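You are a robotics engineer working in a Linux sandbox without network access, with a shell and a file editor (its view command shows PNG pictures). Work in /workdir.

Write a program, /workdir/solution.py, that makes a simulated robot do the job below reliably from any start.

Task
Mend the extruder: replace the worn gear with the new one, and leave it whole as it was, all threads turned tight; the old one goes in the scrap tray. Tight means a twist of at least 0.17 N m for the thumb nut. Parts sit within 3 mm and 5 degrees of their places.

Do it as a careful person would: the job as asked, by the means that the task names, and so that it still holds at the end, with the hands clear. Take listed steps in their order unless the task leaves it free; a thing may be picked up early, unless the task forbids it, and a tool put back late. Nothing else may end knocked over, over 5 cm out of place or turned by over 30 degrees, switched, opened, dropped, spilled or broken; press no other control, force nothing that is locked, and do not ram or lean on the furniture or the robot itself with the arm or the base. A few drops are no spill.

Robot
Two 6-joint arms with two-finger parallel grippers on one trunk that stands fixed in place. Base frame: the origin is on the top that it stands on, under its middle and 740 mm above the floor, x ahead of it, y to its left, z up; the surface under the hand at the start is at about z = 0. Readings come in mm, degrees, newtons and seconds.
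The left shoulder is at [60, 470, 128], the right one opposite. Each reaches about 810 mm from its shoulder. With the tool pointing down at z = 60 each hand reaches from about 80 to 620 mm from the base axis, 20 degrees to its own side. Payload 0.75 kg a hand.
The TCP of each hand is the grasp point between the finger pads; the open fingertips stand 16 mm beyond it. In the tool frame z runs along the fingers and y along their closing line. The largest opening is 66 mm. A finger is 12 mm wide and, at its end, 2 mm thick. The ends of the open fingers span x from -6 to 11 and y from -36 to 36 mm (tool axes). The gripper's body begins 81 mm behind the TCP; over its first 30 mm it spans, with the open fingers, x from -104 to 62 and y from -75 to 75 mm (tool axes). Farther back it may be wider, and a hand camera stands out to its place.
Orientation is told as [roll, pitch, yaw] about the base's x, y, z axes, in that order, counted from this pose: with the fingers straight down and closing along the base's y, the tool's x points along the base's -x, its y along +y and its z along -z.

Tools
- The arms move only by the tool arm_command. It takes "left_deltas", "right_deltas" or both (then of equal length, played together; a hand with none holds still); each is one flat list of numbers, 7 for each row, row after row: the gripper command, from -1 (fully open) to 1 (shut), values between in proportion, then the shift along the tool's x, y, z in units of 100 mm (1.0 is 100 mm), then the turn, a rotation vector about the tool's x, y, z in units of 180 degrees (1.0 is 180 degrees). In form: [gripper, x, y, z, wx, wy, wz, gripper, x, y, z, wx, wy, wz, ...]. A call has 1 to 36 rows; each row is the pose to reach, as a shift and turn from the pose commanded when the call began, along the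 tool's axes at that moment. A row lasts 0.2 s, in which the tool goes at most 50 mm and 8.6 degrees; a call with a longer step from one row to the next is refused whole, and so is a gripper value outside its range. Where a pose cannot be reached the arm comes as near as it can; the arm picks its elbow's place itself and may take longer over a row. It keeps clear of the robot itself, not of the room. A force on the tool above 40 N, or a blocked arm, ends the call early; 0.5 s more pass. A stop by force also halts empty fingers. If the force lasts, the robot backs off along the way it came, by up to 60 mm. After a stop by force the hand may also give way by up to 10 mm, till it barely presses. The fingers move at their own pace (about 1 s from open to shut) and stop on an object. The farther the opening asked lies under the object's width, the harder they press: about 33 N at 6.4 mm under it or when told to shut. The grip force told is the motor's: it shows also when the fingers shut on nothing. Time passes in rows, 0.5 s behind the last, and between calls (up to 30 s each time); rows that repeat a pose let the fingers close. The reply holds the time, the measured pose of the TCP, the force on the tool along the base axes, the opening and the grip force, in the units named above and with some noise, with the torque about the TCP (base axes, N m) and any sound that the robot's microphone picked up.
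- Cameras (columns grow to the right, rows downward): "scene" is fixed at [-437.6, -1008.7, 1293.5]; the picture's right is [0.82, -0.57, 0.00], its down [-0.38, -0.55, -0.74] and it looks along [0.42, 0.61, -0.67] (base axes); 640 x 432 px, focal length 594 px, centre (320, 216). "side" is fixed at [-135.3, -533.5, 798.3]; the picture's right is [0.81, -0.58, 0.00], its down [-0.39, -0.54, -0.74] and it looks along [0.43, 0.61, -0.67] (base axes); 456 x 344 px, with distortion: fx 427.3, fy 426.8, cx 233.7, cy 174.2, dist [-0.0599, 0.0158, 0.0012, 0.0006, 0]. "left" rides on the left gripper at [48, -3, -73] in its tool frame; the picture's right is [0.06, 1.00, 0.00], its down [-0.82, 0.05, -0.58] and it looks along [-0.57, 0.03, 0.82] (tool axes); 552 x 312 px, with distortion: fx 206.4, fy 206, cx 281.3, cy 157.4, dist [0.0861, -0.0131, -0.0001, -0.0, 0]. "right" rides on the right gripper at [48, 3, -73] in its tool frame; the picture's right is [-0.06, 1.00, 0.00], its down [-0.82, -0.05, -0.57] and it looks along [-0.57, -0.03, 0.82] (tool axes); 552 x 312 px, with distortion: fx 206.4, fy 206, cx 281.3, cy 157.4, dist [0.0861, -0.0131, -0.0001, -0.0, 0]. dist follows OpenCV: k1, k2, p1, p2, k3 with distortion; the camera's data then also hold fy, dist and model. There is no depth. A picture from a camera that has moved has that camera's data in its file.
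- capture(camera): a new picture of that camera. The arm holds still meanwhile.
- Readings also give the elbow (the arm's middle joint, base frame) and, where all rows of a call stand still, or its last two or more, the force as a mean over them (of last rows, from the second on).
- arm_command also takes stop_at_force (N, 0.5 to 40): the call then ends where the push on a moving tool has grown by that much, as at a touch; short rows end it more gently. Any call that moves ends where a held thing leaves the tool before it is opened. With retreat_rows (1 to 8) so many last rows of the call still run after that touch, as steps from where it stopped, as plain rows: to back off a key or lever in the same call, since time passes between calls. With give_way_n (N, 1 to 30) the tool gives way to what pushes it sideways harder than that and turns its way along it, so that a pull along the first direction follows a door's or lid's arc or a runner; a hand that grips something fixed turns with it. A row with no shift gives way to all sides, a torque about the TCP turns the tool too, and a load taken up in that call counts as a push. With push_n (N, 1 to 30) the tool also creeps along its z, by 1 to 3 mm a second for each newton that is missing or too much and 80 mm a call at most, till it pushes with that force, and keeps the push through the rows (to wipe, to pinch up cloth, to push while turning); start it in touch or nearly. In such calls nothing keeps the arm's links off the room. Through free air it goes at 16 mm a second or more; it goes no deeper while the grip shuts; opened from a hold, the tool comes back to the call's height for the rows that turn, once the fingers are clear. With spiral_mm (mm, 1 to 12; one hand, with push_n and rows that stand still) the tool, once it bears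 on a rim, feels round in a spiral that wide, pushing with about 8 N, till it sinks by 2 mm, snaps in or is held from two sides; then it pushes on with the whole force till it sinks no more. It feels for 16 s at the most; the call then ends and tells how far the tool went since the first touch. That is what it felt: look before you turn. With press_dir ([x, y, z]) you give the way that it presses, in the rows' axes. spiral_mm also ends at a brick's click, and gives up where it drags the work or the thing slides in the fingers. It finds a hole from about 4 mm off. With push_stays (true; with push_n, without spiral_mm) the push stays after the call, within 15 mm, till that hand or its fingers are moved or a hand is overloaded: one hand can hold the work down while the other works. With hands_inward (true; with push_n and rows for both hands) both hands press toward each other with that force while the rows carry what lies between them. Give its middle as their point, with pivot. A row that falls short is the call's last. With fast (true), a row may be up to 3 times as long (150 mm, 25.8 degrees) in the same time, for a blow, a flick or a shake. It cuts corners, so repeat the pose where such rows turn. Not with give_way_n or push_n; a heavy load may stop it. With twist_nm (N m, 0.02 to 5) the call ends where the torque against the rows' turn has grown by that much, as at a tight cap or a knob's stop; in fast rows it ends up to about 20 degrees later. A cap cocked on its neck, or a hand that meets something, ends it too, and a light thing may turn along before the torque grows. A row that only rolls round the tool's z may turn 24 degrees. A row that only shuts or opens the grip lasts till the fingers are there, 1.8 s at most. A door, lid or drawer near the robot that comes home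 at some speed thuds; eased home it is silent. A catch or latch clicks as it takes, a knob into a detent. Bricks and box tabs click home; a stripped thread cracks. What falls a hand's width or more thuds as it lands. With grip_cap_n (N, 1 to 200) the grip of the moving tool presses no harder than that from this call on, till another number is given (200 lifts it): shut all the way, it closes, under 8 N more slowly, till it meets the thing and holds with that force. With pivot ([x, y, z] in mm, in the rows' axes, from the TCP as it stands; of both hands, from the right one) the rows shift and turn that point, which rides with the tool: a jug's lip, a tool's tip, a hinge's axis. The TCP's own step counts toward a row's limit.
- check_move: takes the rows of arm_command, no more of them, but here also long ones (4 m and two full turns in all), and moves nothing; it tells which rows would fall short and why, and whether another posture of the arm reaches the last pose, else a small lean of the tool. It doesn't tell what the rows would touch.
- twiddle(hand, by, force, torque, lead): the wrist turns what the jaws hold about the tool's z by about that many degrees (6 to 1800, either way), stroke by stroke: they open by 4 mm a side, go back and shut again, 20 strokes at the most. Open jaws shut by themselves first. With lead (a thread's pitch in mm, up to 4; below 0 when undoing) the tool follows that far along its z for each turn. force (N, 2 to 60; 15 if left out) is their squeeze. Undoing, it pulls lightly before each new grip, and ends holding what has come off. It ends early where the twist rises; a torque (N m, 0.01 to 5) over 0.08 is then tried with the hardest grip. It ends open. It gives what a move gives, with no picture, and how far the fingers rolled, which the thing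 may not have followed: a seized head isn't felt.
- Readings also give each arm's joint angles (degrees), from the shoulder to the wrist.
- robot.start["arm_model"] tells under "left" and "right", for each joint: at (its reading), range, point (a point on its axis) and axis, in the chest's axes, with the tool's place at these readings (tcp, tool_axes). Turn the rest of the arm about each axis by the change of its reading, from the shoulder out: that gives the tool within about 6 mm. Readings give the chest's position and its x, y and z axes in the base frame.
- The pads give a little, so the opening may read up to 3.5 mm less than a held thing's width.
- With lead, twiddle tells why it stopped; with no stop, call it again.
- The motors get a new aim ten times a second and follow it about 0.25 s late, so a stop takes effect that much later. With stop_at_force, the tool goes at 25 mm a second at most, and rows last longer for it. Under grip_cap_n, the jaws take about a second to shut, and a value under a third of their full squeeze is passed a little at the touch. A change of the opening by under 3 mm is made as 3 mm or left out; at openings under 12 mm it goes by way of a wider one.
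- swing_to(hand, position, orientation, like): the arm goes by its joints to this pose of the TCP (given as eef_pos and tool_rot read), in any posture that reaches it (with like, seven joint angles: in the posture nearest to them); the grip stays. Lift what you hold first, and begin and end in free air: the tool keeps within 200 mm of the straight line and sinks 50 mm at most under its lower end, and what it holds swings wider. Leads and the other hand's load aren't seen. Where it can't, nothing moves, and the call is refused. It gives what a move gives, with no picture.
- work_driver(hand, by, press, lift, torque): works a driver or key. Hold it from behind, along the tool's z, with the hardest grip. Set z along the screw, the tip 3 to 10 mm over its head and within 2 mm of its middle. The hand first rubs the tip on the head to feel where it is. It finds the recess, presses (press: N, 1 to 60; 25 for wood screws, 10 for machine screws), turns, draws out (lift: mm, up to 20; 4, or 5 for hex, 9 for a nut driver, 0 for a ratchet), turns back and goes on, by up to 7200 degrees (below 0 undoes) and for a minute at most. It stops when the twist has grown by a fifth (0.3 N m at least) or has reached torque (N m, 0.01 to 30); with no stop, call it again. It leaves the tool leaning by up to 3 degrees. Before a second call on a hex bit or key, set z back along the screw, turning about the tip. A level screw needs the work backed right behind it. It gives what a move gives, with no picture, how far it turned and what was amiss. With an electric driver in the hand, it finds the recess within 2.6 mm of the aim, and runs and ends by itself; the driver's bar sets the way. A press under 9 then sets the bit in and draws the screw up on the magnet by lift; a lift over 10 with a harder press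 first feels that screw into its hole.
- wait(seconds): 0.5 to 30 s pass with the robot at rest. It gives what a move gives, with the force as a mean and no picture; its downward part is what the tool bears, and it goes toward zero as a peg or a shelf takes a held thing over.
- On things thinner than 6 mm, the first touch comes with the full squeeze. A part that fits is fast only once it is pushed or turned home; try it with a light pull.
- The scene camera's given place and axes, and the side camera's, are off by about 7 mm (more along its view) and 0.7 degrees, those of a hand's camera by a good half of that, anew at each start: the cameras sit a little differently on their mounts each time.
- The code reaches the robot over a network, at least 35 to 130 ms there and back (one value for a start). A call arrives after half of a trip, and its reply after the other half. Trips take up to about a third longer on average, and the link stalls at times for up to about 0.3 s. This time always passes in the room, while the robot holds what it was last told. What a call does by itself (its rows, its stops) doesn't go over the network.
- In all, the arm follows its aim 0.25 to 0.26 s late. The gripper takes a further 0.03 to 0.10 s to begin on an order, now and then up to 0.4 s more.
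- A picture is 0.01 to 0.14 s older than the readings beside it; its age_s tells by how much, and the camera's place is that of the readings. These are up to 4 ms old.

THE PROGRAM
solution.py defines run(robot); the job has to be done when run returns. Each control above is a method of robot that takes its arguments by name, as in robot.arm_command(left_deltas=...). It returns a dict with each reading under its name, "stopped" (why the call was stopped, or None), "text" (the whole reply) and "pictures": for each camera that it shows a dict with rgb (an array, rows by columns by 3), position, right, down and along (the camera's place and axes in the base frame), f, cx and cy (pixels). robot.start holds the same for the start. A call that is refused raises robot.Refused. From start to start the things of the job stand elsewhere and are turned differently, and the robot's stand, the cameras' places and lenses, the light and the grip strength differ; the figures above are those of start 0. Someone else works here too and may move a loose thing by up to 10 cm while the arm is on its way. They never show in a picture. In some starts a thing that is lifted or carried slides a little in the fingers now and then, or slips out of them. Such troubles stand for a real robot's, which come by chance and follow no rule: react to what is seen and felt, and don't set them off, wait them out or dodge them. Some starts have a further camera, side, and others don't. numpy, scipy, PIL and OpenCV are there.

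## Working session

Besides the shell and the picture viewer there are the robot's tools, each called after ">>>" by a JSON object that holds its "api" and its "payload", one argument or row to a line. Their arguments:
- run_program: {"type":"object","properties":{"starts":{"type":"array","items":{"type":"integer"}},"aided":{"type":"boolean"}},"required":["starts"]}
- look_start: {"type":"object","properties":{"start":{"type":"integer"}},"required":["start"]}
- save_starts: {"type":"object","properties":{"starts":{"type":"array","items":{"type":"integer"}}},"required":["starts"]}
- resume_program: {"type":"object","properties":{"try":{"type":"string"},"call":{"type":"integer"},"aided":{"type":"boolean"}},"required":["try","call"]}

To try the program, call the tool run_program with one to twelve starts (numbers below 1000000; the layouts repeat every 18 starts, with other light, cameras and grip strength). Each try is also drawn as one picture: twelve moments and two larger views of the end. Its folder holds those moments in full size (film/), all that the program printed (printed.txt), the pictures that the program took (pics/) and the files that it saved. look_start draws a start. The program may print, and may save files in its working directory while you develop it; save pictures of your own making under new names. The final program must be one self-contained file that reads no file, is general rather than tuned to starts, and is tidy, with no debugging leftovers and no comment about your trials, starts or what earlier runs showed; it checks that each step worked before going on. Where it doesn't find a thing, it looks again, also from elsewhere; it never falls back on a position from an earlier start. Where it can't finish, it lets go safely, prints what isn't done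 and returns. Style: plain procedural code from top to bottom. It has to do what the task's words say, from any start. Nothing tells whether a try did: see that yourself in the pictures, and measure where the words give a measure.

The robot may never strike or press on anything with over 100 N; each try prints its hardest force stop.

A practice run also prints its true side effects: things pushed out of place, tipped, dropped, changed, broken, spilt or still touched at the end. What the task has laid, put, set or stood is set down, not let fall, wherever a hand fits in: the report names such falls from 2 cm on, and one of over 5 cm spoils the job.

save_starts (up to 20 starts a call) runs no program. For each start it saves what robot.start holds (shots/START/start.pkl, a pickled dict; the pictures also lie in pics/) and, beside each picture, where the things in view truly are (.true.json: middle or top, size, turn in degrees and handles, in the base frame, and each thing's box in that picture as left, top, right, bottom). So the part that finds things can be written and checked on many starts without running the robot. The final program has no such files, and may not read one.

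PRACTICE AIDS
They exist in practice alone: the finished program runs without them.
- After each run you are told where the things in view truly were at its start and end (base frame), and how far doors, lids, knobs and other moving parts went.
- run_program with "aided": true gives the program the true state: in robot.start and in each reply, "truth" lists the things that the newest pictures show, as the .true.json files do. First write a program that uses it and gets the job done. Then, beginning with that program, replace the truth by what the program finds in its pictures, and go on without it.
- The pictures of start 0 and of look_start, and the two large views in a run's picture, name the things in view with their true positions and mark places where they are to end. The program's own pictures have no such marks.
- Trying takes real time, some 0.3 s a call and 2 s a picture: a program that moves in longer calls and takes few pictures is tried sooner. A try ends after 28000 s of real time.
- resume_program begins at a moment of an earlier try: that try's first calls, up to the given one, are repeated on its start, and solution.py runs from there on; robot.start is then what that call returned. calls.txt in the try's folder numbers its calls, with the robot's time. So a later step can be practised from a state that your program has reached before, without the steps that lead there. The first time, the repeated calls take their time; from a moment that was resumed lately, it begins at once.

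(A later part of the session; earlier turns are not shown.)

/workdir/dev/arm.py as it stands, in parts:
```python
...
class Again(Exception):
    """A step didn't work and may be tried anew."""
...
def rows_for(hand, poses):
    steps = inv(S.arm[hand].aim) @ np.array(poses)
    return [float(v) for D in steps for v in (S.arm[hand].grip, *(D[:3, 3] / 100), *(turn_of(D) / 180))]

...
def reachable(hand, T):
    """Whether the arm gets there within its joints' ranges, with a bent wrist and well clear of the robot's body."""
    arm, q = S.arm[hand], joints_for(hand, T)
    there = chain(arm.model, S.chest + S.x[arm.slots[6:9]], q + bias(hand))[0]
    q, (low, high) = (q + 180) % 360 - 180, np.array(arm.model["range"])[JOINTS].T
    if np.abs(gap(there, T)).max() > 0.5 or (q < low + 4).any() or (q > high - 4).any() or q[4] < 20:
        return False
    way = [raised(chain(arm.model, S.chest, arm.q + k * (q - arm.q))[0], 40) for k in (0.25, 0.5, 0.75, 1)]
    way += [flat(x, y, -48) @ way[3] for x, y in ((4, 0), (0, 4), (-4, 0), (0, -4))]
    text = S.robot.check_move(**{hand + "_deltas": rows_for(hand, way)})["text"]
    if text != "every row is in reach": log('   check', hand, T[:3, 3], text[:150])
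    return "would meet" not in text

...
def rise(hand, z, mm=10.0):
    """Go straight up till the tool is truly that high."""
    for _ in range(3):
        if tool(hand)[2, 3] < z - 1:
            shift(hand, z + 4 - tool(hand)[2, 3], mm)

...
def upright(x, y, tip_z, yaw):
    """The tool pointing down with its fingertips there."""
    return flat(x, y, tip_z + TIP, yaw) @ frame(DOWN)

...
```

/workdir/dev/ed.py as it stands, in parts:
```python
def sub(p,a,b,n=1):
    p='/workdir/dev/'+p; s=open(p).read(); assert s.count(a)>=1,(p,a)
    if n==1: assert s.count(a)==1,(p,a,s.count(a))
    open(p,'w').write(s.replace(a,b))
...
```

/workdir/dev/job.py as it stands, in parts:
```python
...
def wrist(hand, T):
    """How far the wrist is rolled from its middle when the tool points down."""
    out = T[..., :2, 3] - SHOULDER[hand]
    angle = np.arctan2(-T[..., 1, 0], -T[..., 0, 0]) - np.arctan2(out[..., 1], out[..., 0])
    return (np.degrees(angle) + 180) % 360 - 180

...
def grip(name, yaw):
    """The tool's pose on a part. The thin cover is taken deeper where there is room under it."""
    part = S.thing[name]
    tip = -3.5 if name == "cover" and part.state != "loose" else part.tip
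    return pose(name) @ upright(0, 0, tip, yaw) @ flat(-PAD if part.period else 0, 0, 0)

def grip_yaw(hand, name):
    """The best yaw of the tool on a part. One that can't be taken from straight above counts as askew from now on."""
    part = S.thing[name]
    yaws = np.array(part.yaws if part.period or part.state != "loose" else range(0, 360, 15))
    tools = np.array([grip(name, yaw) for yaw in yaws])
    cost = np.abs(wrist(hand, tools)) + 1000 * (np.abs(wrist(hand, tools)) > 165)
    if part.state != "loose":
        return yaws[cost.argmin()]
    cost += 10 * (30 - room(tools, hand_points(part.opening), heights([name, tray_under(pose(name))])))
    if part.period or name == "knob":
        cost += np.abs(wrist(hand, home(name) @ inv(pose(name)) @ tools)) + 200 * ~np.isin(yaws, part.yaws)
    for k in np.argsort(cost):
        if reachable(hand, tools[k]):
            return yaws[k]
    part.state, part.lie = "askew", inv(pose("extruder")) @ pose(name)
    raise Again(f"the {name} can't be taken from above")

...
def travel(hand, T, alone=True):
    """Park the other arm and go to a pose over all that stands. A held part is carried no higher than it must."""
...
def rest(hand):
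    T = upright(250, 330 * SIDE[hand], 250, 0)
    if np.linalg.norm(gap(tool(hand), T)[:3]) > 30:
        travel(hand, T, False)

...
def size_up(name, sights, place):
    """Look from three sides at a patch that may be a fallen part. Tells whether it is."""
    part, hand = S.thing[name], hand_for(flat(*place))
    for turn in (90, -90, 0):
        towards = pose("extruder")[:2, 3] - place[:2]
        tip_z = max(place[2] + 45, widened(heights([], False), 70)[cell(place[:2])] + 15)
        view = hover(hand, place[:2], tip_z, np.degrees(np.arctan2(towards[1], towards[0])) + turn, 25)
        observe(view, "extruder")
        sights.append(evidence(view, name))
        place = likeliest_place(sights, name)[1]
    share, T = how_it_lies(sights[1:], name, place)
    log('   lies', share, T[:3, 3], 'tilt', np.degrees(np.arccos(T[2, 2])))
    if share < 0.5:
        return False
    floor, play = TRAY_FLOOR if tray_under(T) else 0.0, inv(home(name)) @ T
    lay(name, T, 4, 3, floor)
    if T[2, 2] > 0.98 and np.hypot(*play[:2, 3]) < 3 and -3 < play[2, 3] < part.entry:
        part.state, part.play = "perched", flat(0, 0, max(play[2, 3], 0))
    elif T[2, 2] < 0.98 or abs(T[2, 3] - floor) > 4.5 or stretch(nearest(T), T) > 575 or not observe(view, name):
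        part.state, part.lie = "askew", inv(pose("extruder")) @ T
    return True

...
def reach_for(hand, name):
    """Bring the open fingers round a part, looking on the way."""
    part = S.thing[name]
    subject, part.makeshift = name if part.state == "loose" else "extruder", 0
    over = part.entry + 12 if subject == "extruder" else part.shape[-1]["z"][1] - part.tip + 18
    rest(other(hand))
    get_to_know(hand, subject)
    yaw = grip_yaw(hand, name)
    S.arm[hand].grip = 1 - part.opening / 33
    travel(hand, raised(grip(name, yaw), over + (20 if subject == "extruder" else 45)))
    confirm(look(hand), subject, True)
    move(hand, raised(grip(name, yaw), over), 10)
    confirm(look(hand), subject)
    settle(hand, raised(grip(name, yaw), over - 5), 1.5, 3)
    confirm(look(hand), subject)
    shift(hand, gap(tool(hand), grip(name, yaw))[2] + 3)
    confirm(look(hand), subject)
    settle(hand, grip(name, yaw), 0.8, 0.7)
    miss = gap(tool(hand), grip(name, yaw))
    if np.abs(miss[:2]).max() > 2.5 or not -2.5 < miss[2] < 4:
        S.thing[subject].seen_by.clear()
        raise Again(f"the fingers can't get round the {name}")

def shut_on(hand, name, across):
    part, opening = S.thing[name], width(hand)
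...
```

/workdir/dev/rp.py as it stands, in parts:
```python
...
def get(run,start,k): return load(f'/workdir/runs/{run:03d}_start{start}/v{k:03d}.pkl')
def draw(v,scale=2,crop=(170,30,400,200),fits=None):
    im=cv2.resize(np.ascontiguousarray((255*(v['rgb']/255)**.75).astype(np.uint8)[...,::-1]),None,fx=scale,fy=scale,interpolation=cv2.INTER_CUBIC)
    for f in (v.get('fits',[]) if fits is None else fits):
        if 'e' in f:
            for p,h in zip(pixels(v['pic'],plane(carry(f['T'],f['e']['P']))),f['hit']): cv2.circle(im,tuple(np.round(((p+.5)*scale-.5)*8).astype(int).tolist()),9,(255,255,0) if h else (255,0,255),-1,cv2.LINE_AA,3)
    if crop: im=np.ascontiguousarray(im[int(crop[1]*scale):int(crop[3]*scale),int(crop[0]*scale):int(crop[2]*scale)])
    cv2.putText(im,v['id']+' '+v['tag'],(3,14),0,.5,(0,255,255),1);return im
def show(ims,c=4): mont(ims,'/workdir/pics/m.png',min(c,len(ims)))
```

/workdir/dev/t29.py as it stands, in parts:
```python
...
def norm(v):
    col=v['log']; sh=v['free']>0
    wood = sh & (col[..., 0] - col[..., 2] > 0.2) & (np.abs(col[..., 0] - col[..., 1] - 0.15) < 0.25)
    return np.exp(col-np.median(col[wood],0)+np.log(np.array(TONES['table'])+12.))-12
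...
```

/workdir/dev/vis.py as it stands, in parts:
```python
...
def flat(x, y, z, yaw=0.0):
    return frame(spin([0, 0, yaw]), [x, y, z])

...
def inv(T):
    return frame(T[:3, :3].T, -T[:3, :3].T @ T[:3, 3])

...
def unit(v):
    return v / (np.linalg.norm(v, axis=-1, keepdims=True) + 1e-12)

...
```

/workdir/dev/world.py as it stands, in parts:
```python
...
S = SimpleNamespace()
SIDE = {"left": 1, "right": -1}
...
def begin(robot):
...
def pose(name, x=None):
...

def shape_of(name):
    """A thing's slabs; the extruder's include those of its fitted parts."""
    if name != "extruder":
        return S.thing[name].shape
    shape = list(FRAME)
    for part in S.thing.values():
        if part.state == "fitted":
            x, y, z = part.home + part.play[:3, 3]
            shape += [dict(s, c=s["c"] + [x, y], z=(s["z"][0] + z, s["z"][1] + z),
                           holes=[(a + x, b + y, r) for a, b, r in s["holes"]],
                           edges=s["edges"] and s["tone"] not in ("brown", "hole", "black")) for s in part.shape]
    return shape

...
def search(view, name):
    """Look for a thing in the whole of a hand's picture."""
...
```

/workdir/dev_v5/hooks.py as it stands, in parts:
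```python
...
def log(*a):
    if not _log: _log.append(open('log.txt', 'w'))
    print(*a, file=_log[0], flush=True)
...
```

>>> {"api": "run_program", "payload": {
  "starts": [69,51,77,78,79,80,81,82,83,84,86,87]
}}

```text
start 69: the program ran to its end; ended at 1198 s after 842 calls; force stops 0; side effects: none; picture: runs/041_start69/film.png
truly, at the start (base frame, mm): extruder middle [312.0, 22.0, 50.0], turned -85.0 degrees; new gear middle [348.0, 363.0, 15.0], turned -128.0 degrees; idler lever middle [303.0, -12.0, 73.0], turned -85.0 degrees; extruder cover middle [311.0, 33.0, 83.0], turned -85.0 degrees; thumb nut middle [306.0, 88.0, 93.0], turned -85.0 degrees; thumb nut middle [332.0, -19.0, 92.0], turned -85.0 degrees; feed knob middle [310.0, 47.0, 99.0], turned -85.0 degrees; worn gear middle [313.0, 15.0, 68.0], turned -85.0 degrees; extruder tray top [445.0, -274.0, 4.0], turned -103.0 degrees; scrap tray middle [445.0, -274.0, 8.0], turned -103.0 degrees; extruder leaflet middle [588.0, 148.0, 133.0], turned -91.0 degrees; extruder spares tray middle [348.0, 363.0, 8.0], turned -128.0 degrees
truly, at the end (base frame, mm): extruder middle [311.0, 18.0, 50.0], turned -87.0 degrees; new gear middle [312.0, 11.0, 68.0], turned 165.0 degrees; idler lever middle [301.0, -15.0, 73.0], turned -87.0 degrees; extruder cover middle [312.0, 28.0, 83.0], turned -87.0 degrees; thumb nut middle [308.0, 84.0, 92.0], turned -38.0 degrees; thumb nut middle [329.0, -23.0, 92.0], turned -85.0 degrees; feed knob middle [310.0, 43.0, 99.0], turned -87.0 degrees; worn gear middle [439.0, -276.0, 15.0], turned -180.0 degrees; extruder tray top [445.0, -274.0, 4.0], turned -103.0 degrees; extruder spares tray middle [348.0, 363.0, 8.0],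 turned -128.0 degrees; scrap tray middle [445.0, -274.0, 8.0], turned -103.0 degrees; extruder leaflet middle [588.0, 148.0, 133.0], turned -91.0 degrees

start 51: the program ran to its end; ended at 1217 s after 909 calls; force stops 0; side effects: none; picture: runs/041_start51/film.png
truly, at the start (base frame, mm): extruder middle [312.0, 22.0, 50.0], turned -85.0 degrees; new gear middle [348.0, 363.0, 15.0], turned -128.0 degrees; idler lever middle [303.0, -12.0, 73.0], turned -85.0 degrees; extruder cover middle [311.0, 33.0, 83.0], turned -85.0 degrees; thumb nut middle [306.0, 88.0, 93.0], turned -85.0 degrees; thumb nut middle [332.0, -19.0, 92.0], turned -85.0 degrees; feed knob middle [310.0, 47.0, 99.0], turned -85.0 degrees; worn gear middle [313.0, 15.0, 68.0], turned -85.0 degrees; extruder tray top [445.0, -274.0, 4.0], turned -103.0 degrees; scrap tray middle [445.0, -274.0, 8.0], turned -103.0 degrees; extruder leaflet middle [588.0, 148.0, 133.0], turned -91.0 degrees; extruder spares tray middle [348.0, 363.0, 8.0], turned -128.0 degrees
truly, at the end (base frame, mm): extruder middle [311.0, 16.0, 50.0], turned -88.0 degrees; new gear middle [312.0, 9.0, 68.0], turned 163.0 degrees; idler lever middle [301.0, -17.0, 73.0], turned -88.0 degrees; extruder cover middle [312.0, 26.0, 83.0], turned -88.0 degrees; thumb nut middle [309.0, 82.0, 92.0], turned -49.0 degrees; thumb nut middle [328.0, -26.0, 92.0], turned -64.0 degrees; feed knob middle [311.0, 41.0, 99.0], turned -88.0 degrees; worn gear middle [439.0, -274.0, 15.0], turned -177.0 degrees; extruder tray top [445.0, -274.0, 4.0], turned -103.0 degrees; extruder spares tray middle [348.0, 363.0, 8.0], turned -128.0 degrees; scrap tray middle [445.0, -274.0, 8.0], turned -103.0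 degrees; extruder leaflet middle [588.0, 148.0, 133.0], turned -91.0 degrees

start 77: the program ran to its end; ended at 1227 s after 906 calls; force stops 0; side effects: none; picture: runs/041_start77/film.png
truly, at the start (base frame, mm): extruder middle [263.0, 50.0, 50.0], turned -132.0 degrees; new gear middle [278.0, 418.0, 15.0], turned -90.0 degrees; idler lever middle [231.0, 33.0, 73.0], turned -132.0 degrees; extruder cover middle [270.0, 58.0, 83.0], turned -132.0 degrees; thumb nut middle [307.0, 99.0, 93.0], turned -132.0 degrees; thumb nut middle [246.0, 8.0, 92.0], turned -132.0 degrees; feed knob middle [279.0, 68.0, 99.0], turned -132.0 degrees; worn gear middle [258.0, 45.0, 68.0], turned -132.0 degrees; extruder tray top [283.0, -227.0, 4.0], turned -75.0 degrees; scrap tray middle [283.0, -227.0, 8.0], turned -75.0 degrees; extruder leaflet middle [526.0, 47.0, 133.0], turned -87.0 degrees; extruder spares tray middle [278.0, 418.0, 8.0], turned -90.0 degrees
truly, at the end (base frame, mm): extruder middle [263.0, 47.0, 50.0], turned -133.0 degrees; new gear middle [259.0, 42.0, 68.0], turned 156.0 degrees; idler lever middle [232.0, 30.0, 73.0], turned -133.0 degrees; extruder cover middle [271.0, 54.0, 83.0], turned -133.0 degrees; thumb nut middle [308.0, 96.0, 92.0], turned -137.0 degrees; thumb nut middle [246.0, 5.0, 92.0], turned -11.0 degrees; feed knob middle [280.0, 65.0, 99.0], turned -133.0 degrees; worn gear middle [279.0, -229.0, 15.0], turned -179.0 degrees; extruder tray top [283.0, -227.0, 4.0], turned -75.0 degrees; extruder spares tray middle [278.0, 418.0, 8.0], turned -90.0 degrees; scrap tray middle [283.0, -227.0, 8.0], turned -75.0 degrees; extruder leaflet middle [526.0, 47.0, 133.0], turned -87.0 degrees

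start 78: the program ran to its end; ended at 1266 s after 871 calls; force stops 0; side effects: none; picture: runs/041_start78/film.png
truly, at the start (base frame, mm): extruder middle [305.0, 138.0, 50.0], turned -51.0 degrees; new gear middle [293.0, 402.0, 15.0], turned -88.0 degrees; idler lever middle [316.0, 104.0, 73.0], turned -51.0 degrees; extruder cover middle [298.0, 146.0, 83.0], turned -51.0 degrees; thumb nut middle [264.0, 189.0, 93.0], turned -51.0 degrees; thumb nut middle [344.0, 115.0, 92.0], turned -51.0 degrees; feed knob middle [289.0, 157.0, 99.0], turned -51.0 degrees; worn gear middle [309.0, 132.0, 68.0], turned -51.0 degrees; extruder tray top [303.0, -190.0, 4.0], turned -115.0 degrees; scrap tray middle [303.0, -190.0, 8.0], turned -115.0 degrees; extruder spares tray middle [293.0, 402.0, 8.0], turned -88.0 degrees; extruder leaflet middle [565.0, 146.0, 133.0], turned -94.0 degrees
truly, at the end (base frame, mm): extruder middle [305.0, 141.0, 50.0], turned -50.0 degrees; new gear middle [309.0, 136.0, 68.0], turned -121.0 degrees; idler lever middle [316.0, 108.0, 73.0], turned -50.0 degrees; extruder cover middle [297.0, 150.0, 83.0], turned -50.0 degrees; thumb nut middle [262.0, 192.0, 92.0], turned -163.0 degrees; thumb nut middle [344.0, 120.0, 92.0], turned 165.0 degrees; feed knob middle [289.0, 160.0, 99.0], turned -50.0 degrees; worn gear middle [303.0, -190.0, 15.0], turned -136.0 degrees; extruder tray top [303.0, -190.0, 4.0], turned -115.0 degrees; extruder spares tray middle [293.0, 402.0, 8.0], turned -88.0 degrees; scrap tray middle [303.0, -190.0, 8.0], turned -115.0 degrees; extruder leaflet middle [565.0, 146.0, 133.0], turned -94.0 degrees

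start 79: the program ran to its end; ended at 1160 s after 852 calls; force stops 0; side effects: none; picture: runs/041_start79/film.png
truly, at the start (base frame, mm): extruder middle [269.0, 99.0, 50.0], turned -94.0 degrees; new gear middle [369.0, 438.0, 15.0], turned -120.0 degrees; idler lever middle [255.0, 67.0, 73.0], turned -94.0 degrees; extruder cover middle [270.0, 110.0, 83.0], turned -94.0 degrees; thumb nut middle [274.0, 165.0, 93.0], turned -94.0 degrees; thumb nut middle [282.0, 56.0, 92.0], turned -94.0 degrees; feed knob middle [271.0, 124.0, 99.0], turned -94.0 degrees; worn gear middle [269.0, 92.0, 68.0], turned -94.0 degrees; extruder tray top [162.0, -165.0, 4.0], turned -71.0 degrees; extruder leaflet middle [463.0, 48.0, 133.0], turned -86.0 degrees; scrap tray middle [162.0, -165.0, 8.0], turned -71.0 degrees; extruder spares tray middle [369.0, 438.0, 8.0], turned -120.0 degrees
truly, at the end (base frame, mm): extruder middle [270.0, 97.0, 50.0], turned -95.0 degrees; new gear middle [269.0, 90.0, 68.0], turned 147.0 degrees; idler lever middle [255.0, 65.0, 73.0], turned -95.0 degrees; extruder cover middle [271.0, 107.0, 83.0], turned -95.0 degrees; thumb nut middle [276.0, 163.0, 92.0], turned -62.0 degrees; thumb nut middle [282.0, 54.0, 92.0], turned -13.0 degrees; feed knob middle [272.0, 122.0, 99.0], turned -96.0 degrees; worn gear middle [161.0, -165.0, 15.0], turned 179.0 degrees; extruder tray top [162.0, -165.0, 4.0], turned -71.0 degrees; extruder spares tray middle [369.0, 438.0, 8.0], turned -120.0 degrees; scrap tray middle [162.0, -165.0, 8.0], turned -71.0 degrees; extruder leaflet middle [463.0, 48.0, 133.0], turned -86.0 degrees

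start 80: the program ran to its end; ended at 1196 s after 887 calls; force stops 0; side effects: none; picture: runs/041_start80/film.png
truly, at the start (base frame, mm): extruder middle [350.0, 105.0, 50.0], turned -124.0 degrees; new gear middle [361.0, 426.0, 15.0], turned -63.0 degrees; idler lever middle [321.0, 84.0, 73.0], turned -124.0 degrees; extruder cover middle [356.0, 115.0, 83.0], turned -124.0 degrees; thumb nut middle [386.0, 160.0, 93.0], turned -124.0 degrees; thumb nut middle [340.0, 62.0, 92.0], turned -124.0 degrees; feed knob middle [364.0, 126.0, 99.0], turned -124.0 degrees; worn gear middle [346.0, 100.0, 68.0], turned -124.0 degrees; extruder tray top [319.0, -136.0, 4.0], turned -118.0 degrees; scrap tray middle [319.0, -136.0, 8.0], turned -118.0 degrees; extruder leaflet middle [599.0, 121.0, 133.0], turned -93.0 degrees; extruder spares tray middle [361.0, 426.0, 8.0], turned -63.0 degrees
truly, at the end (base frame, mm): extruder middle [345.0, 108.0, 50.0], turned -126.0 degrees; new gear middle [341.0, 103.0, 68.0], turned -174.0 degrees; idler lever middle [316.0, 89.0, 73.0], turned -126.0 degrees; extruder cover middle [352.0, 118.0, 83.0], turned -126.0 degrees; thumb nut middle [384.0, 162.0, 92.0], turned -127.0 degrees; thumb nut middle [333.0, 65.0, 92.0], turned -29.0 degrees; feed knob middle [360.0, 129.0, 99.0], turned -126.0 degrees; worn gear middle [318.0, -133.0, 15.0], turned -150.0 degrees; extruder tray top [319.0, -136.0, 4.0], turned -118.0 degrees; extruder spares tray middle [361.0, 426.0, 8.0], turned -63.0 degrees; scrap tray middle [319.0, -136.0, 8.0], turned -118.0 degrees; extruder leaflet middle [599.0, 121.0, 133.0], turned -93.0 degrees

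start 81: the program ran to its end; ended at 1076 s after 799 calls; force stops 0; side effects: none; picture: runs/041_start81/film.png
truly, at the start (base frame, mm): extruder middle [248.0, 138.0, 50.0], turned -85.0 degrees; new gear middle [317.0, 374.0, 15.0], turned -80.0 degrees; idler lever middle [239.0, 104.0, 73.0], turned -85.0 degrees; extruder cover middle [248.0, 149.0, 83.0], turned -85.0 degrees; thumb nut middle [243.0, 204.0, 93.0], turned -85.0 degrees; thumb nut middle [268.0, 98.0, 92.0], turned -85.0 degrees; feed knob middle [246.0, 163.0, 99.0], turned -85.0 degrees; worn gear middle [249.0, 132.0, 68.0], turned -85.0 degrees; extruder tray top [262.0, -211.0, 4.0], turned -106.0 degrees; extruder spares tray middle [317.0, 374.0, 8.0], turned -80.0 degrees; scrap tray middle [262.0, -211.0, 8.0], turned -106.0 degrees; extruder leaflet middle [588.0, 142.0, 133.0], turned -98.0 degrees
truly, at the end (base frame, mm): extruder middle [248.0, 139.0, 50.0], turned -85.0 degrees; new gear middle [248.0, 132.0, 68.0], turned -134.0 degrees; idler lever middle [239.0, 104.0, 73.0], turned -85.0 degrees; extruder cover middle [248.0, 149.0, 83.0], turned -85.0 degrees; thumb nut middle [243.0, 204.0, 92.0], turned -65.0 degrees; thumb nut middle [268.0, 98.0, 92.0], turned 48.0 degrees; feed knob middle [246.0, 164.0, 99.0], turned -86.0 degrees; worn gear middle [261.0, -210.0, 15.0], turned -88.0 degrees; extruder tray top [262.0, -211.0, 4.0], turned -106.0 degrees; extruder spares tray middle [317.0, 374.0, 8.0], turned -80.0 degrees; scrap tray middle [262.0, -211.0, 8.0], turned -106.0 degrees; extruder leaflet middle [588.0, 142.0, 133.0], turned -98.0 degrees

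start 82: the program ran to its end; ended at 1155 s after 807 calls; force stops 0; side effects: none; picture: runs/041_start82/film.png
truly, at the start (base frame, mm): extruder middle [221.0, 178.0, 50.0], turned -105.0 degrees; new gear middle [277.0, 433.0, 15.0], turned -69.0 degrees; idler lever middle [201.0, 149.0, 73.0], turned -105.0 degrees; extruder cover middle [223.0, 189.0, 83.0], turned -105.0 degrees; thumb nut middle [237.0, 242.0, 93.0], turned -105.0 degrees; thumb nut middle [225.0, 133.0, 92.0], turned -105.0 degrees; feed knob middle [227.0, 202.0, 99.0], turned -105.0 degrees; worn gear middle [219.0, 171.0, 68.0], turned -105.0 degrees; extruder tray top [406.0, -155.0, 4.0], turned -91.0 degrees; extruder spares tray middle [277.0, 433.0, 8.0], turned -69.0 degrees; extruder leaflet middle [513.0, 223.0, 133.0], turned -86.0 degrees; spool stand leaflet middle [525.0, -815.0, 173.0], turned -90.0 degrees; scrap tray middle [406.0, -155.0, 8.0], turned -91.0 degrees
truly, at the end (base frame, mm): extruder middle [219.0, 179.0, 50.0], turned -104.0 degrees; new gear middle [218.0, 172.0, 68.0], turned -164.0 degrees; idler lever middle [200.0, 149.0, 73.0], turned -104.0 degrees; extruder cover middle [223.0, 188.0, 83.0], turned -104.0 degrees; thumb nut middle [235.0, 243.0, 92.0], turned -96.0 degrees; thumb nut middle [225.0, 134.0, 92.0], turned 87.0 degrees; feed knob middle [225.0, 203.0, 99.0], turned -105.0 degrees; worn gear middle [405.0, -153.0, 15.0], turned -89.0 degrees; extruder spares tray middle [277.0, 433.0, 8.0], turned -69.0 degrees; extruder leaflet middle [513.0, 223.0, 133.0], turned -86.0 degrees; scrap tray middle [406.0, -155.0, 8.0], turned -91.0 degrees

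start 83: the program ran to its end; ended at 1154 s after 859 calls; force stops 0; side effects: none; picture: runs/041_start83/film.png
truly, at the start (base frame, mm): extruder middle [242.0, 30.0, 50.0], turned -70.0 degrees; new gear middle [266.0, 314.0, 15.0], turned -71.0 degrees; idler lever middle [242.0, -5.0, 73.0], turned -70.0 degrees; extruder cover middle [238.0, 41.0, 83.0], turned -70.0 degrees; thumb nut middle [219.0, 92.0, 93.0], turned -70.0 degrees; thumb nut middle [271.0, -4.0, 92.0], turned -70.0 degrees; feed knob middle [233.0, 54.0, 99.0], turned -70.0 degrees; worn gear middle [244.0, 24.0, 68.0], turned -70.0 degrees; extruder tray top [289.0, -240.0, 4.0], turned -67.0 degrees; extruder spares tray middle [266.0, 314.0, 8.0], turned -71.0 degrees; scrap tray middle [289.0, -240.0, 8.0], turned -67.0 degrees; extruder leaflet middle [605.0, 28.0, 133.0], turned -87.0 degrees
truly, at the end (base frame, mm): extruder middle [243.0, 30.0, 50.0], turned -69.0 degrees; new gear middle [245.0, 23.0, 68.0], turned -93.0 degrees; idler lever middle [244.0, -6.0, 73.0], turned -69.0 degrees; extruder cover middle [239.0, 39.0, 83.0], turned -69.0 degrees; thumb nut middle [219.0, 91.0, 92.0], turned -19.0 degrees; thumb nut middle [273.0, -4.0, 92.0], turned 115.0 degrees; feed knob middle [234.0, 53.0, 99.0], turned -70.0 degrees; worn gear middle [285.0, -238.0, 15.0], turned 179.0 degrees; extruder tray top [289.0, -240.0, 4.0], turned -67.0 degrees; extruder spares tray middle [266.0, 314.0, 8.0], turned -71.0 degrees; scrap tray middle [289.0, -240.0, 8.0], turned -67.0 degrees

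start 84: the program ran to its end; ended at 1335 s after 966 calls; force stops 0; side effects: none; picture: runs/041_start84/film.png
truly, at the start (base frame, mm): extruder middle [332.0, 81.0, 50.0], turned -141.0 degrees; new gear middle [428.0, 339.0, 15.0], turned -90.0 degrees; idler lever middle [299.0, 70.0, 73.0], turned -141.0 degrees; extruder cover middle [341.0, 88.0, 83.0], turned -141.0 degrees; thumb nut middle [384.0, 122.0, 93.0], turned -141.0 degrees; thumb nut middle [309.0, 42.0, 92.0], turned -141.0 degrees; feed knob middle [352.0, 97.0, 99.0], turned -141.0 degrees; worn gear middle [327.0, 77.0, 68.0], turned -141.0 degrees; extruder tray top [283.0, -268.0, 4.0], turned -57.0 degrees; extruder spares tray middle [428.0, 339.0, 8.0], turned -90.0 degrees; scrap tray middle [283.0, -268.0, 8.0], turned -57.0 degrees; extruder leaflet middle [566.0, -17.0, 133.0], turned -95.0 degrees
truly, at the end (base frame, mm): extruder middle [329.0, 85.0, 50.0], turned -143.0 degrees; new gear middle [324.0, 80.0, 68.0], turned 146.0 degrees; idler lever middle [296.0, 74.0, 73.0], turned -143.0 degrees; extruder cover middle [339.0, 91.0, 83.0], turned -143.0 degrees; thumb nut middle [382.0, 124.0, 92.0], turned -158.0 degrees; thumb nut middle [305.0, 47.0, 92.0], turned -66.0 degrees; feed knob middle [349.0, 99.0, 99.0], turned -142.0 degrees; worn gear middle [283.0, -269.0, 15.0], turned -135.0 degrees; extruder tray top [283.0, -268.0, 4.0], turned -57.0 degrees; scrap tray middle [283.0, -268.0, 8.0], turned -57.0 degrees; extruder spares tray middle [428.0, 339.0, 8.0], turned -90.0 degrees

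start 86: the program ran to its end; ended at 1306 s after 951 calls; force stops 0; side effects: none; picture: runs/041_start86/film.png
truly, at the start (base frame, mm): extruder middle [304.0, -51.0, 50.0], turned -78.0 degrees; new gear middle [339.0, 281.0, 15.0], turned -79.0 degrees; idler lever middle [300.0, -86.0, 73.0], turned -78.0 degrees; extruder cover middle [302.0, -40.0, 83.0], turned -78.0 degrees; thumb nut middle [290.0, 14.0, 93.0], turned -78.0 degrees; thumb nut middle [329.0, -88.0, 92.0], turned -78.0 degrees; feed knob middle [299.0, -26.0, 99.0], turned -78.0 degrees; worn gear middle [306.0, -57.0, 68.0], turned -78.0 degrees; extruder tray top [429.0, -296.0, 4.0], turned -57.0 degrees; extruder leaflet middle [553.0, 64.0, 133.0], turned -91.0 degrees; scrap tray middle [429.0, -296.0, 8.0], turned -57.0 degrees; extruder spares tray middle [339.0, 281.0, 8.0], turned -79.0 degrees
truly, at the end (base frame, mm): extruder middle [304.0, -48.0, 50.0], turned -79.0 degrees; new gear middle [305.0, -54.0, 68.0], turned -115.0 degrees; idler lever middle [299.0, -83.0, 73.0], turned -79.0 degrees; extruder cover middle [302.0, -36.0, 83.0], turned -79.0 degrees; thumb nut middle [291.0, 17.0, 92.0], turned -68.0 degrees; thumb nut middle [327.0, -86.0, 92.0], turned -26.0 degrees; feed knob middle [299.0, -23.0, 99.0], turned -79.0 degrees; worn gear middle [427.0, -295.0, 15.0], turned 173.0 degrees; extruder tray top [429.0, -296.0, 4.0], turned -57.0 degrees; extruder spares tray middle [339.0, 281.0, 8.0], turned -79.0 degrees; scrap tray middle [429.0, -296.0, 8.0], turned -57.0 degrees; extruder leaflet middle [553.0, 64.0, 133.0], turned -91.0 degrees

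start 87: the program ran to its end; ended at 1186 s after 849 calls; force stops 0; side effects: none; picture: runs/041_start87/film.png
truly, at the start (base frame, mm): extruder middle [312.0, 22.0, 50.0], turned -85.0 degrees; new gear middle [348.0, 362.0, 15.0], turned -128.0 degrees; idler lever middle [303.0, -13.0, 73.0], turned -85.0 degrees; extruder cover middle [311.0, 33.0, 83.0], turned -85.0 degrees; thumb nut middle [306.0, 87.0, 93.0], turned -85.0 degrees; thumb nut middle [332.0, -19.0, 92.0], turned -85.0 degrees; feed knob middle [310.0, 47.0, 99.0], turned -85.0 degrees; worn gear middle [313.0, 15.0, 68.0], turned -85.0 degrees; extruder tray top [445.0, -275.0, 4.0], turned -103.0 degrees; scrap tray middle [445.0, -275.0, 8.0], turned -103.0 degrees; extruder leaflet middle [588.0, 148.0, 133.0], turned -91.0 degrees; extruder spares tray middle [348.0, 362.0, 8.0], turned -128.0 degrees
truly, at the end (base frame, mm): extruder middle [313.0, 19.0, 50.0], turned -86.0 degrees; new gear middle [313.0, 12.0, 68.0], turned 166.0 degrees; idler lever middle [303.0, -14.0, 73.0], turned -86.0 degrees; extruder cover middle [312.0, 29.0, 83.0], turned -85.0 degrees; thumb nut middle [308.0, 85.0, 92.0], turned -48.0 degrees; thumb nut middle [332.0, -21.0, 92.0], turned -46.0 degrees; feed knob middle [311.0, 44.0, 99.0], turned -85.0 degrees; worn gear middle [440.0, -276.0, 15.0], turned 180.0 degrees; extruder tray top [445.0, -275.0, 4.0], turned -103.0 degrees; extruder spares tray middle [348.0, 362.0, 8.0], turned -128.0 degrees; scrap tray middle [445.0, -275.0, 8.0], turned -103.0 degrees; extruder leaflet middle [588.0, 148.0, 133.0], turned -91.0 degrees
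```

```bash
cd /workdir/dev; python3 final.py; cp ../solution.py ../final_v7.py; rm -rf ../dev_v6; mkdir ../dev_v6; cp vis.py kin.py parts.py find.py world.py lying.py arm.py hooks.py job.py ../dev_v6/; ./summ.sh 041 600 | sed 's/\[[^]]*\];/./g'
cat > t46.py <<'EOF'
import glob,re,numpy as np
for d in sorted(glob.glob('/workdir/runs/04[01]_start*'))+sorted(glob.glob('/workdir/runs/039_start*')):
    L=open(d+'/log.txt').read().split('\n'); best=[];Fm=0;worst=''
    cur=0
    for l in L:
        if 'felt' in l:
            f=eval(l.split('felt')[1]); cur=max([cur]+[sum(f[max(i-1,0):i+1])/2 for i in range(len(f))])
        if l.startswith('== put_on_nut'): best.append(round(cur,2)); cur=0
        m=re.search(r' F \[([^\]]*)\]',l)
        if m:
            F=np.linalg.norm([float(a) for a in m.group(1).split()])
            if F>Fm and 'push_n' not in l: Fm,worst=F,l[:60]
    print(d[-11:],best,'%.0f'%Fm,worst if Fm>30 else '',end=' | ')
EOF
python3 t46.py
```

```text
unused [] dups []
long []
1880 lines
041_start51: .....stalled .
041_start69: !! cover is not where it was;...
041_start77: !! lever is not where it was;!! fingers can't get round lever;.....stalled .
041_start78: !! cover slipped out of fingers;....
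041_start79: ...stalled ..stalled .
041_start80: ...
041_start81: !! new gear is not where it was;...stalled .
041_start82: ....
041_start83: !! new gear is not where it was;.....stalled .
041_start84: !! cover slipped out of fingers;.....
041_start86: !! cover slipped out of fingers;.....
041_start87: ....stalled .
040_start65 [0.34, 0.34] 21  | 040_start66 [0.31, 0.33] 18  | 040_start67 [0.32, 0.33] 20  | 040_start68 [0.3, 0.3] 22  | 040_start69 [0.3, 0.32] 27  | 040_start70 [0.31, 0.32] 17  | 040_start71 [0.32, 0.33] 16  | 040_start72 [0.32, 0.32] 18  | 040_start73 [0.33, 0.34] 16  | 040_start74 [0.32, 0.3] 22  | 040_start75 [0.32, 0.3] 21  | 040_start76 [0.32, 0.3] 21  | 041_start51 [0.34, 0.33] 24  | 041_start69 [0.3, 0.3] 23  | 041_start77 [0.32, 0.3] 27  | 041_start78 [0.32, 0.32] 24  | 041_start79 [0.29, 0.32] 21  | 041_start80 [0.3, 0.29] 20  | 041_start81 [0.36, 0.32] 20  | 041_start82 [0.3, 0.3] 16  | 041_start83 [0.3, 0.34] 23  | 041_start84 [0.31, 0.31] 20  | 041_start86 [0.34, 0.33] 22  | 041_start87 [0.3, 0.31] 22  | 039_start43 [0.32, 0.35] 18  | 039_start54 [0.32, 0.32] 15  | 039_start55 [0.3, 0.29] 17  | 039_start56 [0.32, 0.29] 23  | 039_start57 [0.32, 0.32] 25  | 039_start58 [0.32, 0.3] 20  | 039_start59 [0.3, 0.3] 26  | 039_start60 [0.3, 0.31] 20  | 039_start61 [0.35, 0.33] 22  | 039_start62 [0.3, 0.32] 20  | 039_start63 [0.29, 0.3] 15  | 039_start64 [0.3, 0.31] 15  | 
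```

```bash
cd /workdir/dev; f=../runs/041_start77/log.txt; n=$(grep -n "can't get round" $f | cut -d: -f1); sed -n "$((n-24)),$((n+14))p" $f | cut -c1-130; ks=$(sed -n "$((n-24)),$((n+22))p" $f | grep -o '^  v[0-9]*' | uniq | tr -d ' v' | tr '\n' ','); cat > t47.py <<EOF
from rp import *
ks=[$ks]
ims=[]
for k in ks[:6]:
    v=get(41,77,k); ims.append(draw(v,1.1,None,v['old'][-1:]))
show(ims,3)
EOF
python3 t47.py
```

```text
  v81 lever ok good 0.98 n 58 sur 0.6 d [ 0.3  0.   0.4 -0.  -0.5 -0.6]
   check left [44.8 93.3 17.8] left hand would fall short: row 5, 6, 7, 8 (row 5: the arm would meet the robot's body; short by 9.
   check left [39.7 96.4 17.8] left hand would fall short: row 3, 4, 5, 6, 7, 8 (row 3: joint 6 at its end (1 is at the shoulder);
603.0 l [ 103.2 -184.8  152.8] F [ 0.1 -1.1 -5.8] Mz 0.01 q6 -89 w 34.0   
604.6 l [ 109.2 -190.9  154.5] F [ 0.1 -2.  -4.2] Mz 0.01 q6 -118 w 34.0   
606.4 l [ 112.1 -189.    77.7] F [ 0.  -0.3  4.8] Mz -0.02 q6 -118 w 34.0   
  v82 lever ok good 0.97 n 96 sur 0.9 d [ 0.3 -0.2 -0.1 -0.2  0.5 -0. ]
608.3 l [ 112.8 -187.9   32.1] F [-1.  -1.6  4.6] Mz 0.0 q6 -118 w 34.0   
  v83 lever ok good 0.97 n 100 sur 1.1 d [-0.3 -0.2 -0.1 -0.3 -0.1  0.1]
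609.6 l [ 110.5 -191.4   23.6] F [-0.8 -1.7  5.3] Mz -0.07 q6 -118 w 34.0   
610.8 l [ 111.  -193.6   21.4] F [-0.5  6.9  0.7] Mz -0.02 q6 -118 w 34.0   
  v84 lever ok good 0.93 n 113 sur 0.8 d [ 0.1  0.1 -0.1 -0.2 -0.2 -0. ]
612.5 l [ 113.5 -191.2    9.8] F [ 0.3 -1.9  5.6] Mz -0.04 q6 -119 w 34.0   
  v85 lever ok good 0.92 n 113 sur 0.7 d [ 0.   0.2  0.1  0.  -0.2 -0. ]
613.5 l [ 113.3 -191.4    9.7] F [ 0.  -1.6  3.9] Mz -0.02 q6 -118 w 34.0   ["left hand out of reach, approached as far as the arm
614.2 l [ 113.3 -191.5    9.5] F [ 0.  -0.6  4. ] Mz -0.05 q6 -118 w 34.0   ["left hand out of reach, approached as far as the arm
615.0 l [ 113.3 -191.9    9.2] F [-0.4 -1.   4.4] Mz -0.03 q6 -118 w 34.0   ["left hand out of reach, approached as far as the arm
615.8 l [ 113.2 -192.     9.1] F [ 0.3 -0.7  4.4] Mz -0.04 q6 -118 w 34.0   ["left hand out of reach, approached as far as the arm
616.6 l [ 113.1 -192.1    8.9] F [ 0.4 -0.8  3.9] Mz -0.08 q6 -118 w 34.0   ["left hand out of reach, approached as far as the arm
617.4 l [ 113.  -192.1    8.8] F [-0.5 -0.8  4.2] Mz -0.04 q6 -118 w 34.0   ["left hand out of reach, approached as far as the arm
618.1 l [ 112.9 -192.1    8.7] F [0.4 0.9 2.4] Mz -0.05 q6 -118 w 34.0   ["left hand out of reach, approached as far as the arm ca
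618.9 l [ 112.8 -192.     8.7] F [0.1 1.6 3.1] Mz -0.01 q6 -118 w 34.0   ["left hand out of reach, approached as far as the arm ca
619.7 l [ 112.7 -192.1    8.5] F [1.  0.6 3.7] Mz -0.03 q6 -118 w 34.0   ["left hand out of reach, approached as far as the arm ca
620.5 l [ 112.6 -192.2    8.4] F [0.3 0.2 3.5] Mz -0.02 q6 -118 w 34.0   ["left hand out of reach, approached as far as the arm ca
!! the fingers can't get round the lever
== again_620 620.5
624.6 l [ 110.7 -193.4  145.4] F [-0.5 -1.1 -7.4] Mz 0.01 q6 -118 w 34.0   
625.7 l [ 111.5 -193.1  155.9] F [ 0.  -1.2 -7.8] Mz 0.01 q6 -118 w 34.0   
632.6 l [  51.7 -125.9  167.9] F [-0.2  3.8 -4. ] Mz 0.0 q6 78 w 34.0   
636.9 l [  60.2 -115.8  171.4] F [-1.6 11.6 -4.9] Mz -0.02 q6 158 w 34.0   
  v86 lever ok good 0.98 n 52 sur 0.2 d [ 0.6 -0.1  0.3  0.   0.1 -0.5]
  v86 lever ok good 0.80 n 37 sur 0.2 d [-0.8  0.2  0.1 -0.  -0.1 -0.5]
  v86 lever ok good 0.98 n 52 sur 0.2 d [ 0.6 -0.1  0.3  0.   0.1 -0.5]
   check left [44.6 93.  17.8] left hand would fall short: row 5, 6, 7, 8 (row 5: the arm would meet the robot's body; short by 14
   check left [39.5 96.1 17.8] left hand would fall short: row 3, 4, 5, 6, 7, 8 (row 3: joint 6 at its end (1 is at the shoulder);
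646.5 l [ 103.6 -184.1  149.6] F [-0.8 -2.4 -5.4] Mz 0.03 q6 -91 w 34.0   
648.0 l [ 109.5 -191.4  150.1] F [-0.7 -4.7 -2.5] Mz -0.02 q6 -119 w 34.0   
649.8 l [ 111.8 -190.3   75. ] F [-0.2 -0.7  4.6] Mz -0.04 q6 -119 w 34.0   
  v87 lever ok good 0.95 n 95 sur 0.9 d [-0.2 -0.2  0.3 -0.2  0.5 -0.1]
```

View /workdir/pics/m.png

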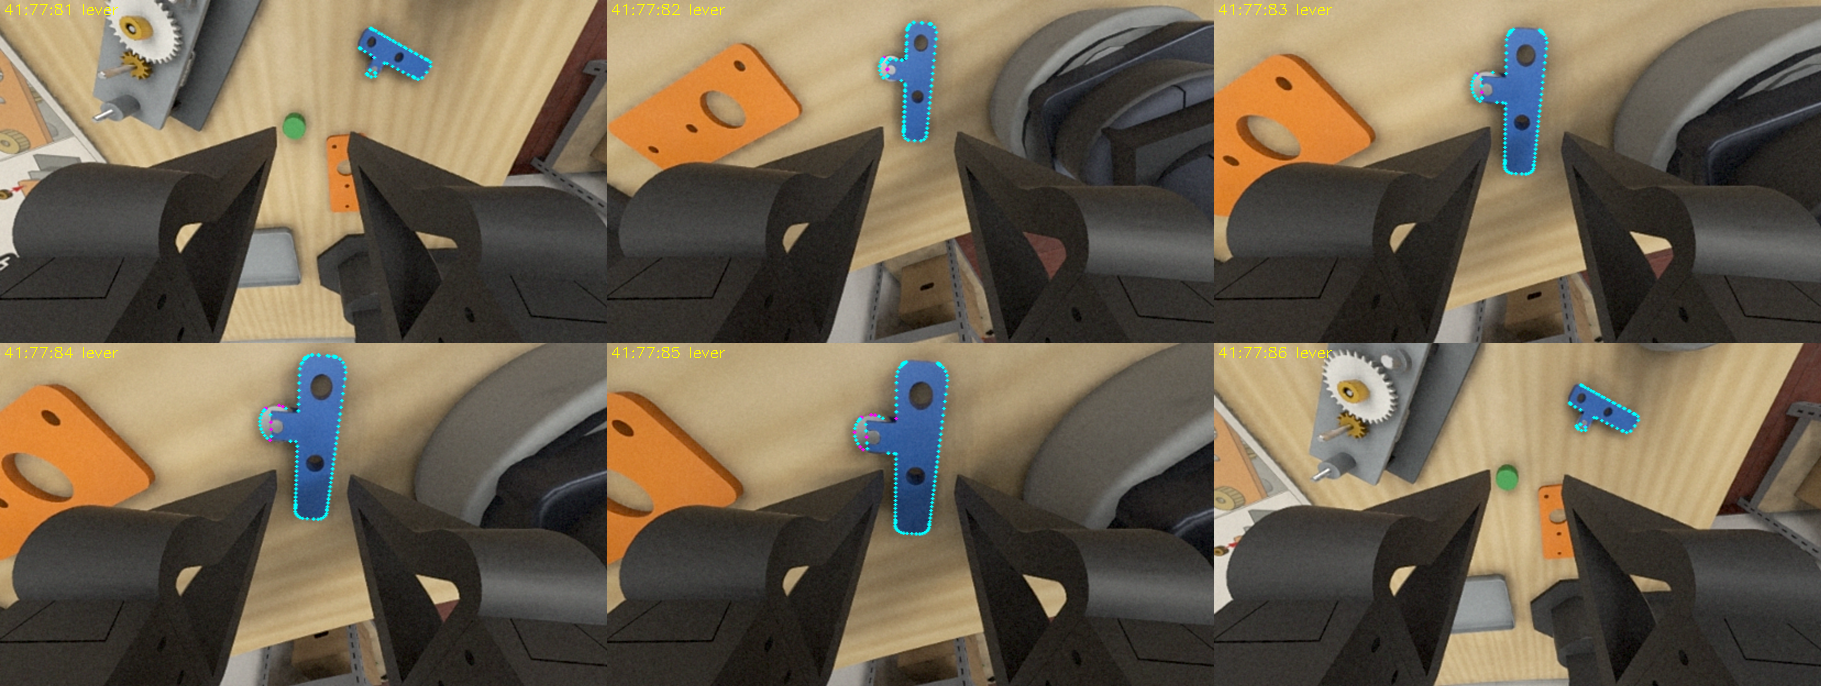

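```bash
cd /workdir/dev; f=../runs/041_start77/log.txt; n=$(grep -n "can't get round" $f | cut -d: -f1); sed -n "$((n+15)),$((n+34))p" $f | grep -v '^  v' | cut -c1-100; cat ../runs/0{38,39,40,41}_*/log.txt | grep '^   check' | sed 's/.*(row [0-9]*: //' | cut -c1-50 | sed 's/short by.*//' | sort | uniq -c; grep -c . ../runs/041_start77/calls.txt; grep -n "check_move" ../runs/041_start77/calls.txt | sed -n '1,60p' | cut -c1-40 | tr '\n' ' '; cat blob.py
```

```text
651.8 l [ 111.1 -190.8   30.5] F [-0.2 -1.6  4.2] Mz -0.04 q6 -119 w 34.0   
653.1 l [ 111.3 -192.9   21.4] F [ 0.2 -2.   5.2] Mz -0.05 q6 -119 w 34.0   
654.6 l [ 112.3 -192.6    9.3] F [ 0.2 -1.5  4.9] Mz -0.08 q6 -119 w 34.0   ["left hand out of reach
655.5 l [ 112.2 -192.9    9.1] F [ 0.8 -0.7  3.5] Mz -0.09 q6 -119 w 34.0   ["left hand out of reach
656.3 l [ 112. -193.    9.] F [ 0.6 -2.6  4.8] Mz -0.06 q6 -119 w 34.0   ["left hand out of reach, a
657.1 l [ 111.9 -193.1    8.8] F [ 0.3 -0.7  4.8] Mz -0.07 q6 -119 w 34.0   ["left hand out of reach
657.9 l [ 112.  -193.1    8.6] F [ 0.  -0.5  3.4] Mz -0.07 q6 -119 w 34.0   ["left hand out of reach
658.6 l [ 111.9 -193.2    8.5] F [ 0.4 -0.4  3.5] Mz -0.07 q6 -119 w 34.0   ["left hand out of reach
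659.4 l [ 111.9 -193.5    8.4] F [ 0.4 -2.   3.3] Mz -0.06 q6 -119 w 34.0   ["left hand out of reach
660.6 l [ 111.3 -194.1    1.2] F [0.5 1.6 3.4] Mz -0.02 q6 -118 w 34.0   
661.4 l [ 111.2 -194.2    1.1] F [-0.1  0.   2.5] Mz 0.02 q6 -118 w 34.0   ["left hand out of reach,
662.2 l [ 111.2 -194.3    1. ] F [0.9 0.4 3.5] Mz 0.02 q6 -118 w 34.0   ["left hand out of reach, ap
663.0 l [ 111.  -194.4    0.9] F [-0.3  0.3  2.4] Mz 0.03 q6 -118 w 34.0   ["left hand out of reach,
664.0 l [ 110.9 -194.5    0.7] F [-1.   0.8  2.9] Mz 0.0 q6 -118 w 34.0   
665.1 l [ 111.7 -193.7    0.5] F [ 1.1 -3.9  7. ] Mz 0.02 q6 -118 w 16.7   
666.9 l [ 105.9 -198.    10.4] F [ 0.7 -0.7 -8.2] Mz 0.0 q6 -118 w 16.7   
668.3 l [ 106.3 -198.1   22.7] F [ 0.4 -1.5 -8.1] Mz 0.01 q6 -118 w 16.7   
     35 joint 6 at its end (1 is at the shoulder); short b
      2 the arm would meet the robot's body; 
906
40:40 64.3 s check_move 41:41 64.4 s check_move 139:139 206.6 s check_move 140:140 206.7 s check_move 234:234 344.0 s check_move 235:235 344.1 s check_move 263:263 383.8 s check_move 264:264 383.9 s check_move 302:302 436.0 s check_move 303:303 436.1 s check_move 360:360 515.2 s check_move 411:411 575.9 s check_move 423:423 595.0 s check_move 424:424 595.0 s check_move 452:452 638.3 s check_move 453:453 638.3 s check_move 520:520 722.1 s check_move 563:563 774.6 s check_move 697:697 953.0 s check_move 856:856 1161.5 s check_move import sys,glob,zlib,base64,pickle
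d=glob.glob(f'/workdir/runs/{int(sys.argv[1]):03d}_start{sys.argv[2]}')[0];b=open(f'{d}/state_{sys.argv[3]}.pkl','rb').read()
t=pickle.loads(b)[1]['time'];rows=[l.split() for l in open(d+'/calls.txt')]
k=[int(r[0]) for r in rows if r[0].isdigit() and abs(float(r[1])-t)<0.051 and r[3]!='capture']
open('/workdir/dev/blob_.py','w').write(f'BLOB={base64.b64encode(zlib.compress(b))!r}\nLABEL={sys.argv[3]!r}\n');print(d.split('/')[-1],'call',k)
```

```bash
cd /workdir/dev; python3 - <<'EOF'
from ed import *
sub('arm.py','''    text = S.robot.check_move(**{hand + "_deltas": rows_for(hand, way)})["text"]
''','''    rows = np.reshape(rows_for(hand, way), (-1, 7))
    for before, turn in zip(rows[:, 4:], rows[1:, 4:]):
        turn -= 2 * unit(turn) * (np.linalg.norm(turn - before) > 1)
    text = S.robot.check_move(**{hand + "_deltas": rows.ravel().tolist()})["text"]
''')
sub('job.py','''        S.thing[subject].seen_by.clear()
        raise Again(f"the fingers can't get round the {name}")''','''        S.thing[subject].seen_by.clear()
        if subject == name and not reachable(hand, grip(name, yaw)):
            leave_askew(name)
        raise Again(f"the fingers can't get round the {name}")''')
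sub('job.py','''    part.state, part.lie = "askew", inv(pose("extruder")) @ pose(name)
    raise Again(f"the {name} can't be taken from above")''','''    leave_askew(name)
    raise Again(f"the {name} can't be taken from above")''')
sub('job.py','''        part.state, part.lie = "askew", inv(pose("extruder")) @ T
    return True''','''        part.state, part.lie = "askew", inv(pose("extruder")) @ T
    return True''')
sub('world.py','''def shape_of(name):''','''def leave_askew(name):
    S.thing[name].state, S.thing[name].lie = "askew", inv(pose("extruder")) @ pose(name)

def shape_of(name):''')
EOF
grep -n "def unit" -A3 *.py | head -5
cat > x15.py <<'EOF'
def run(robot):
    begin(robot)
    for hand in SIDE: rise(hand,235,25)
    for hand in SIDE: rest(hand)
    for w0 in (158,-150,0):
        T=upright(200,150,190,0); T=T@flat(0,0,0,wrist('left',T)-w0); travel('left',T)
        for xy in ((40,96),(200,250),(300,50)):
            for w in (-118,60,150):
                G=upright(*xy,1.5,0); G=G@flat(0,0,0,wrist('left',G)-w)
                log('from',int(S.arm['left'].q[5]),xy,w,reachable('left',G))
EOF
./build.sh dev/job.py dev/x15.py
```

```text
vis.py:41:def unit(v):
vis.py-42-    return v / (np.linalg.norm(v, axis=-1, keepdims=True) + 1e-12)
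vis.py-43-
vis.py-44-def pixels(pic, xy):
```

>>> {"api": "run_program", "payload": {
  "starts": [77]
}}

```text
start 77: the program ran to its end; ended at 26 s after 33 calls; force stops 0; side effects: none; picture: runs/042_start77/film.png
truly, at the start (base frame, mm): extruder middle [263.0, 50.0, 50.0], turned -132.0 degrees; new gear middle [278.0, 418.0, 15.0], turned -90.0 degrees; idler lever middle [231.0, 33.0, 73.0], turned -132.0 degrees; extruder cover middle [270.0, 58.0, 83.0], turned -132.0 degrees; thumb nut middle [307.0, 99.0, 93.0], turned -132.0 degrees; thumb nut middle [246.0, 8.0, 92.0], turned -132.0 degrees; feed knob middle [279.0, 68.0, 99.0], turned -132.0 degrees; worn gear middle [258.0, 45.0, 68.0], turned -132.0 degrees; extruder tray top [283.0, -227.0, 4.0], turned -75.0 degrees; scrap tray middle [283.0, -227.0, 8.0], turned -75.0 degrees; extruder leaflet middle [526.0, 47.0, 133.0], turned -87.0 degrees; extruder spares tray middle [278.0, 418.0, 8.0], turned -90.0 degrees
truly, at the end (base frame, mm): extruder middle [263.0, 50.0, 50.0], turned -132.0 degrees; new gear middle [278.0, 418.0, 15.0], turned -90.0 degrees; idler lever middle [231.0, 33.0, 73.0], turned -132.0 degrees; extruder cover middle [270.0, 58.0, 83.0], turned -132.0 degrees; thumb nut middle [307.0, 99.0, 93.0], turned -132.0 degrees; thumb nut middle [246.0, 8.0, 92.0], turned -132.0 degrees; feed knob middle [279.0, 68.0, 99.0], turned -132.0 degrees; worn gear middle [258.0, 45.0, 68.0], turned -132.0 degrees; extruder tray top [283.0, -227.0, 4.0], turned -75.0 degrees; scrap tray middle [283.0, -227.0, 8.0], turned -75.0 degrees; extruder spares tray middle [278.0, 418.0, 8.0], turned -90.0 degrees; extruder leaflet middle [526.0,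 47.0, 133.0], turned -87.0 degrees
```

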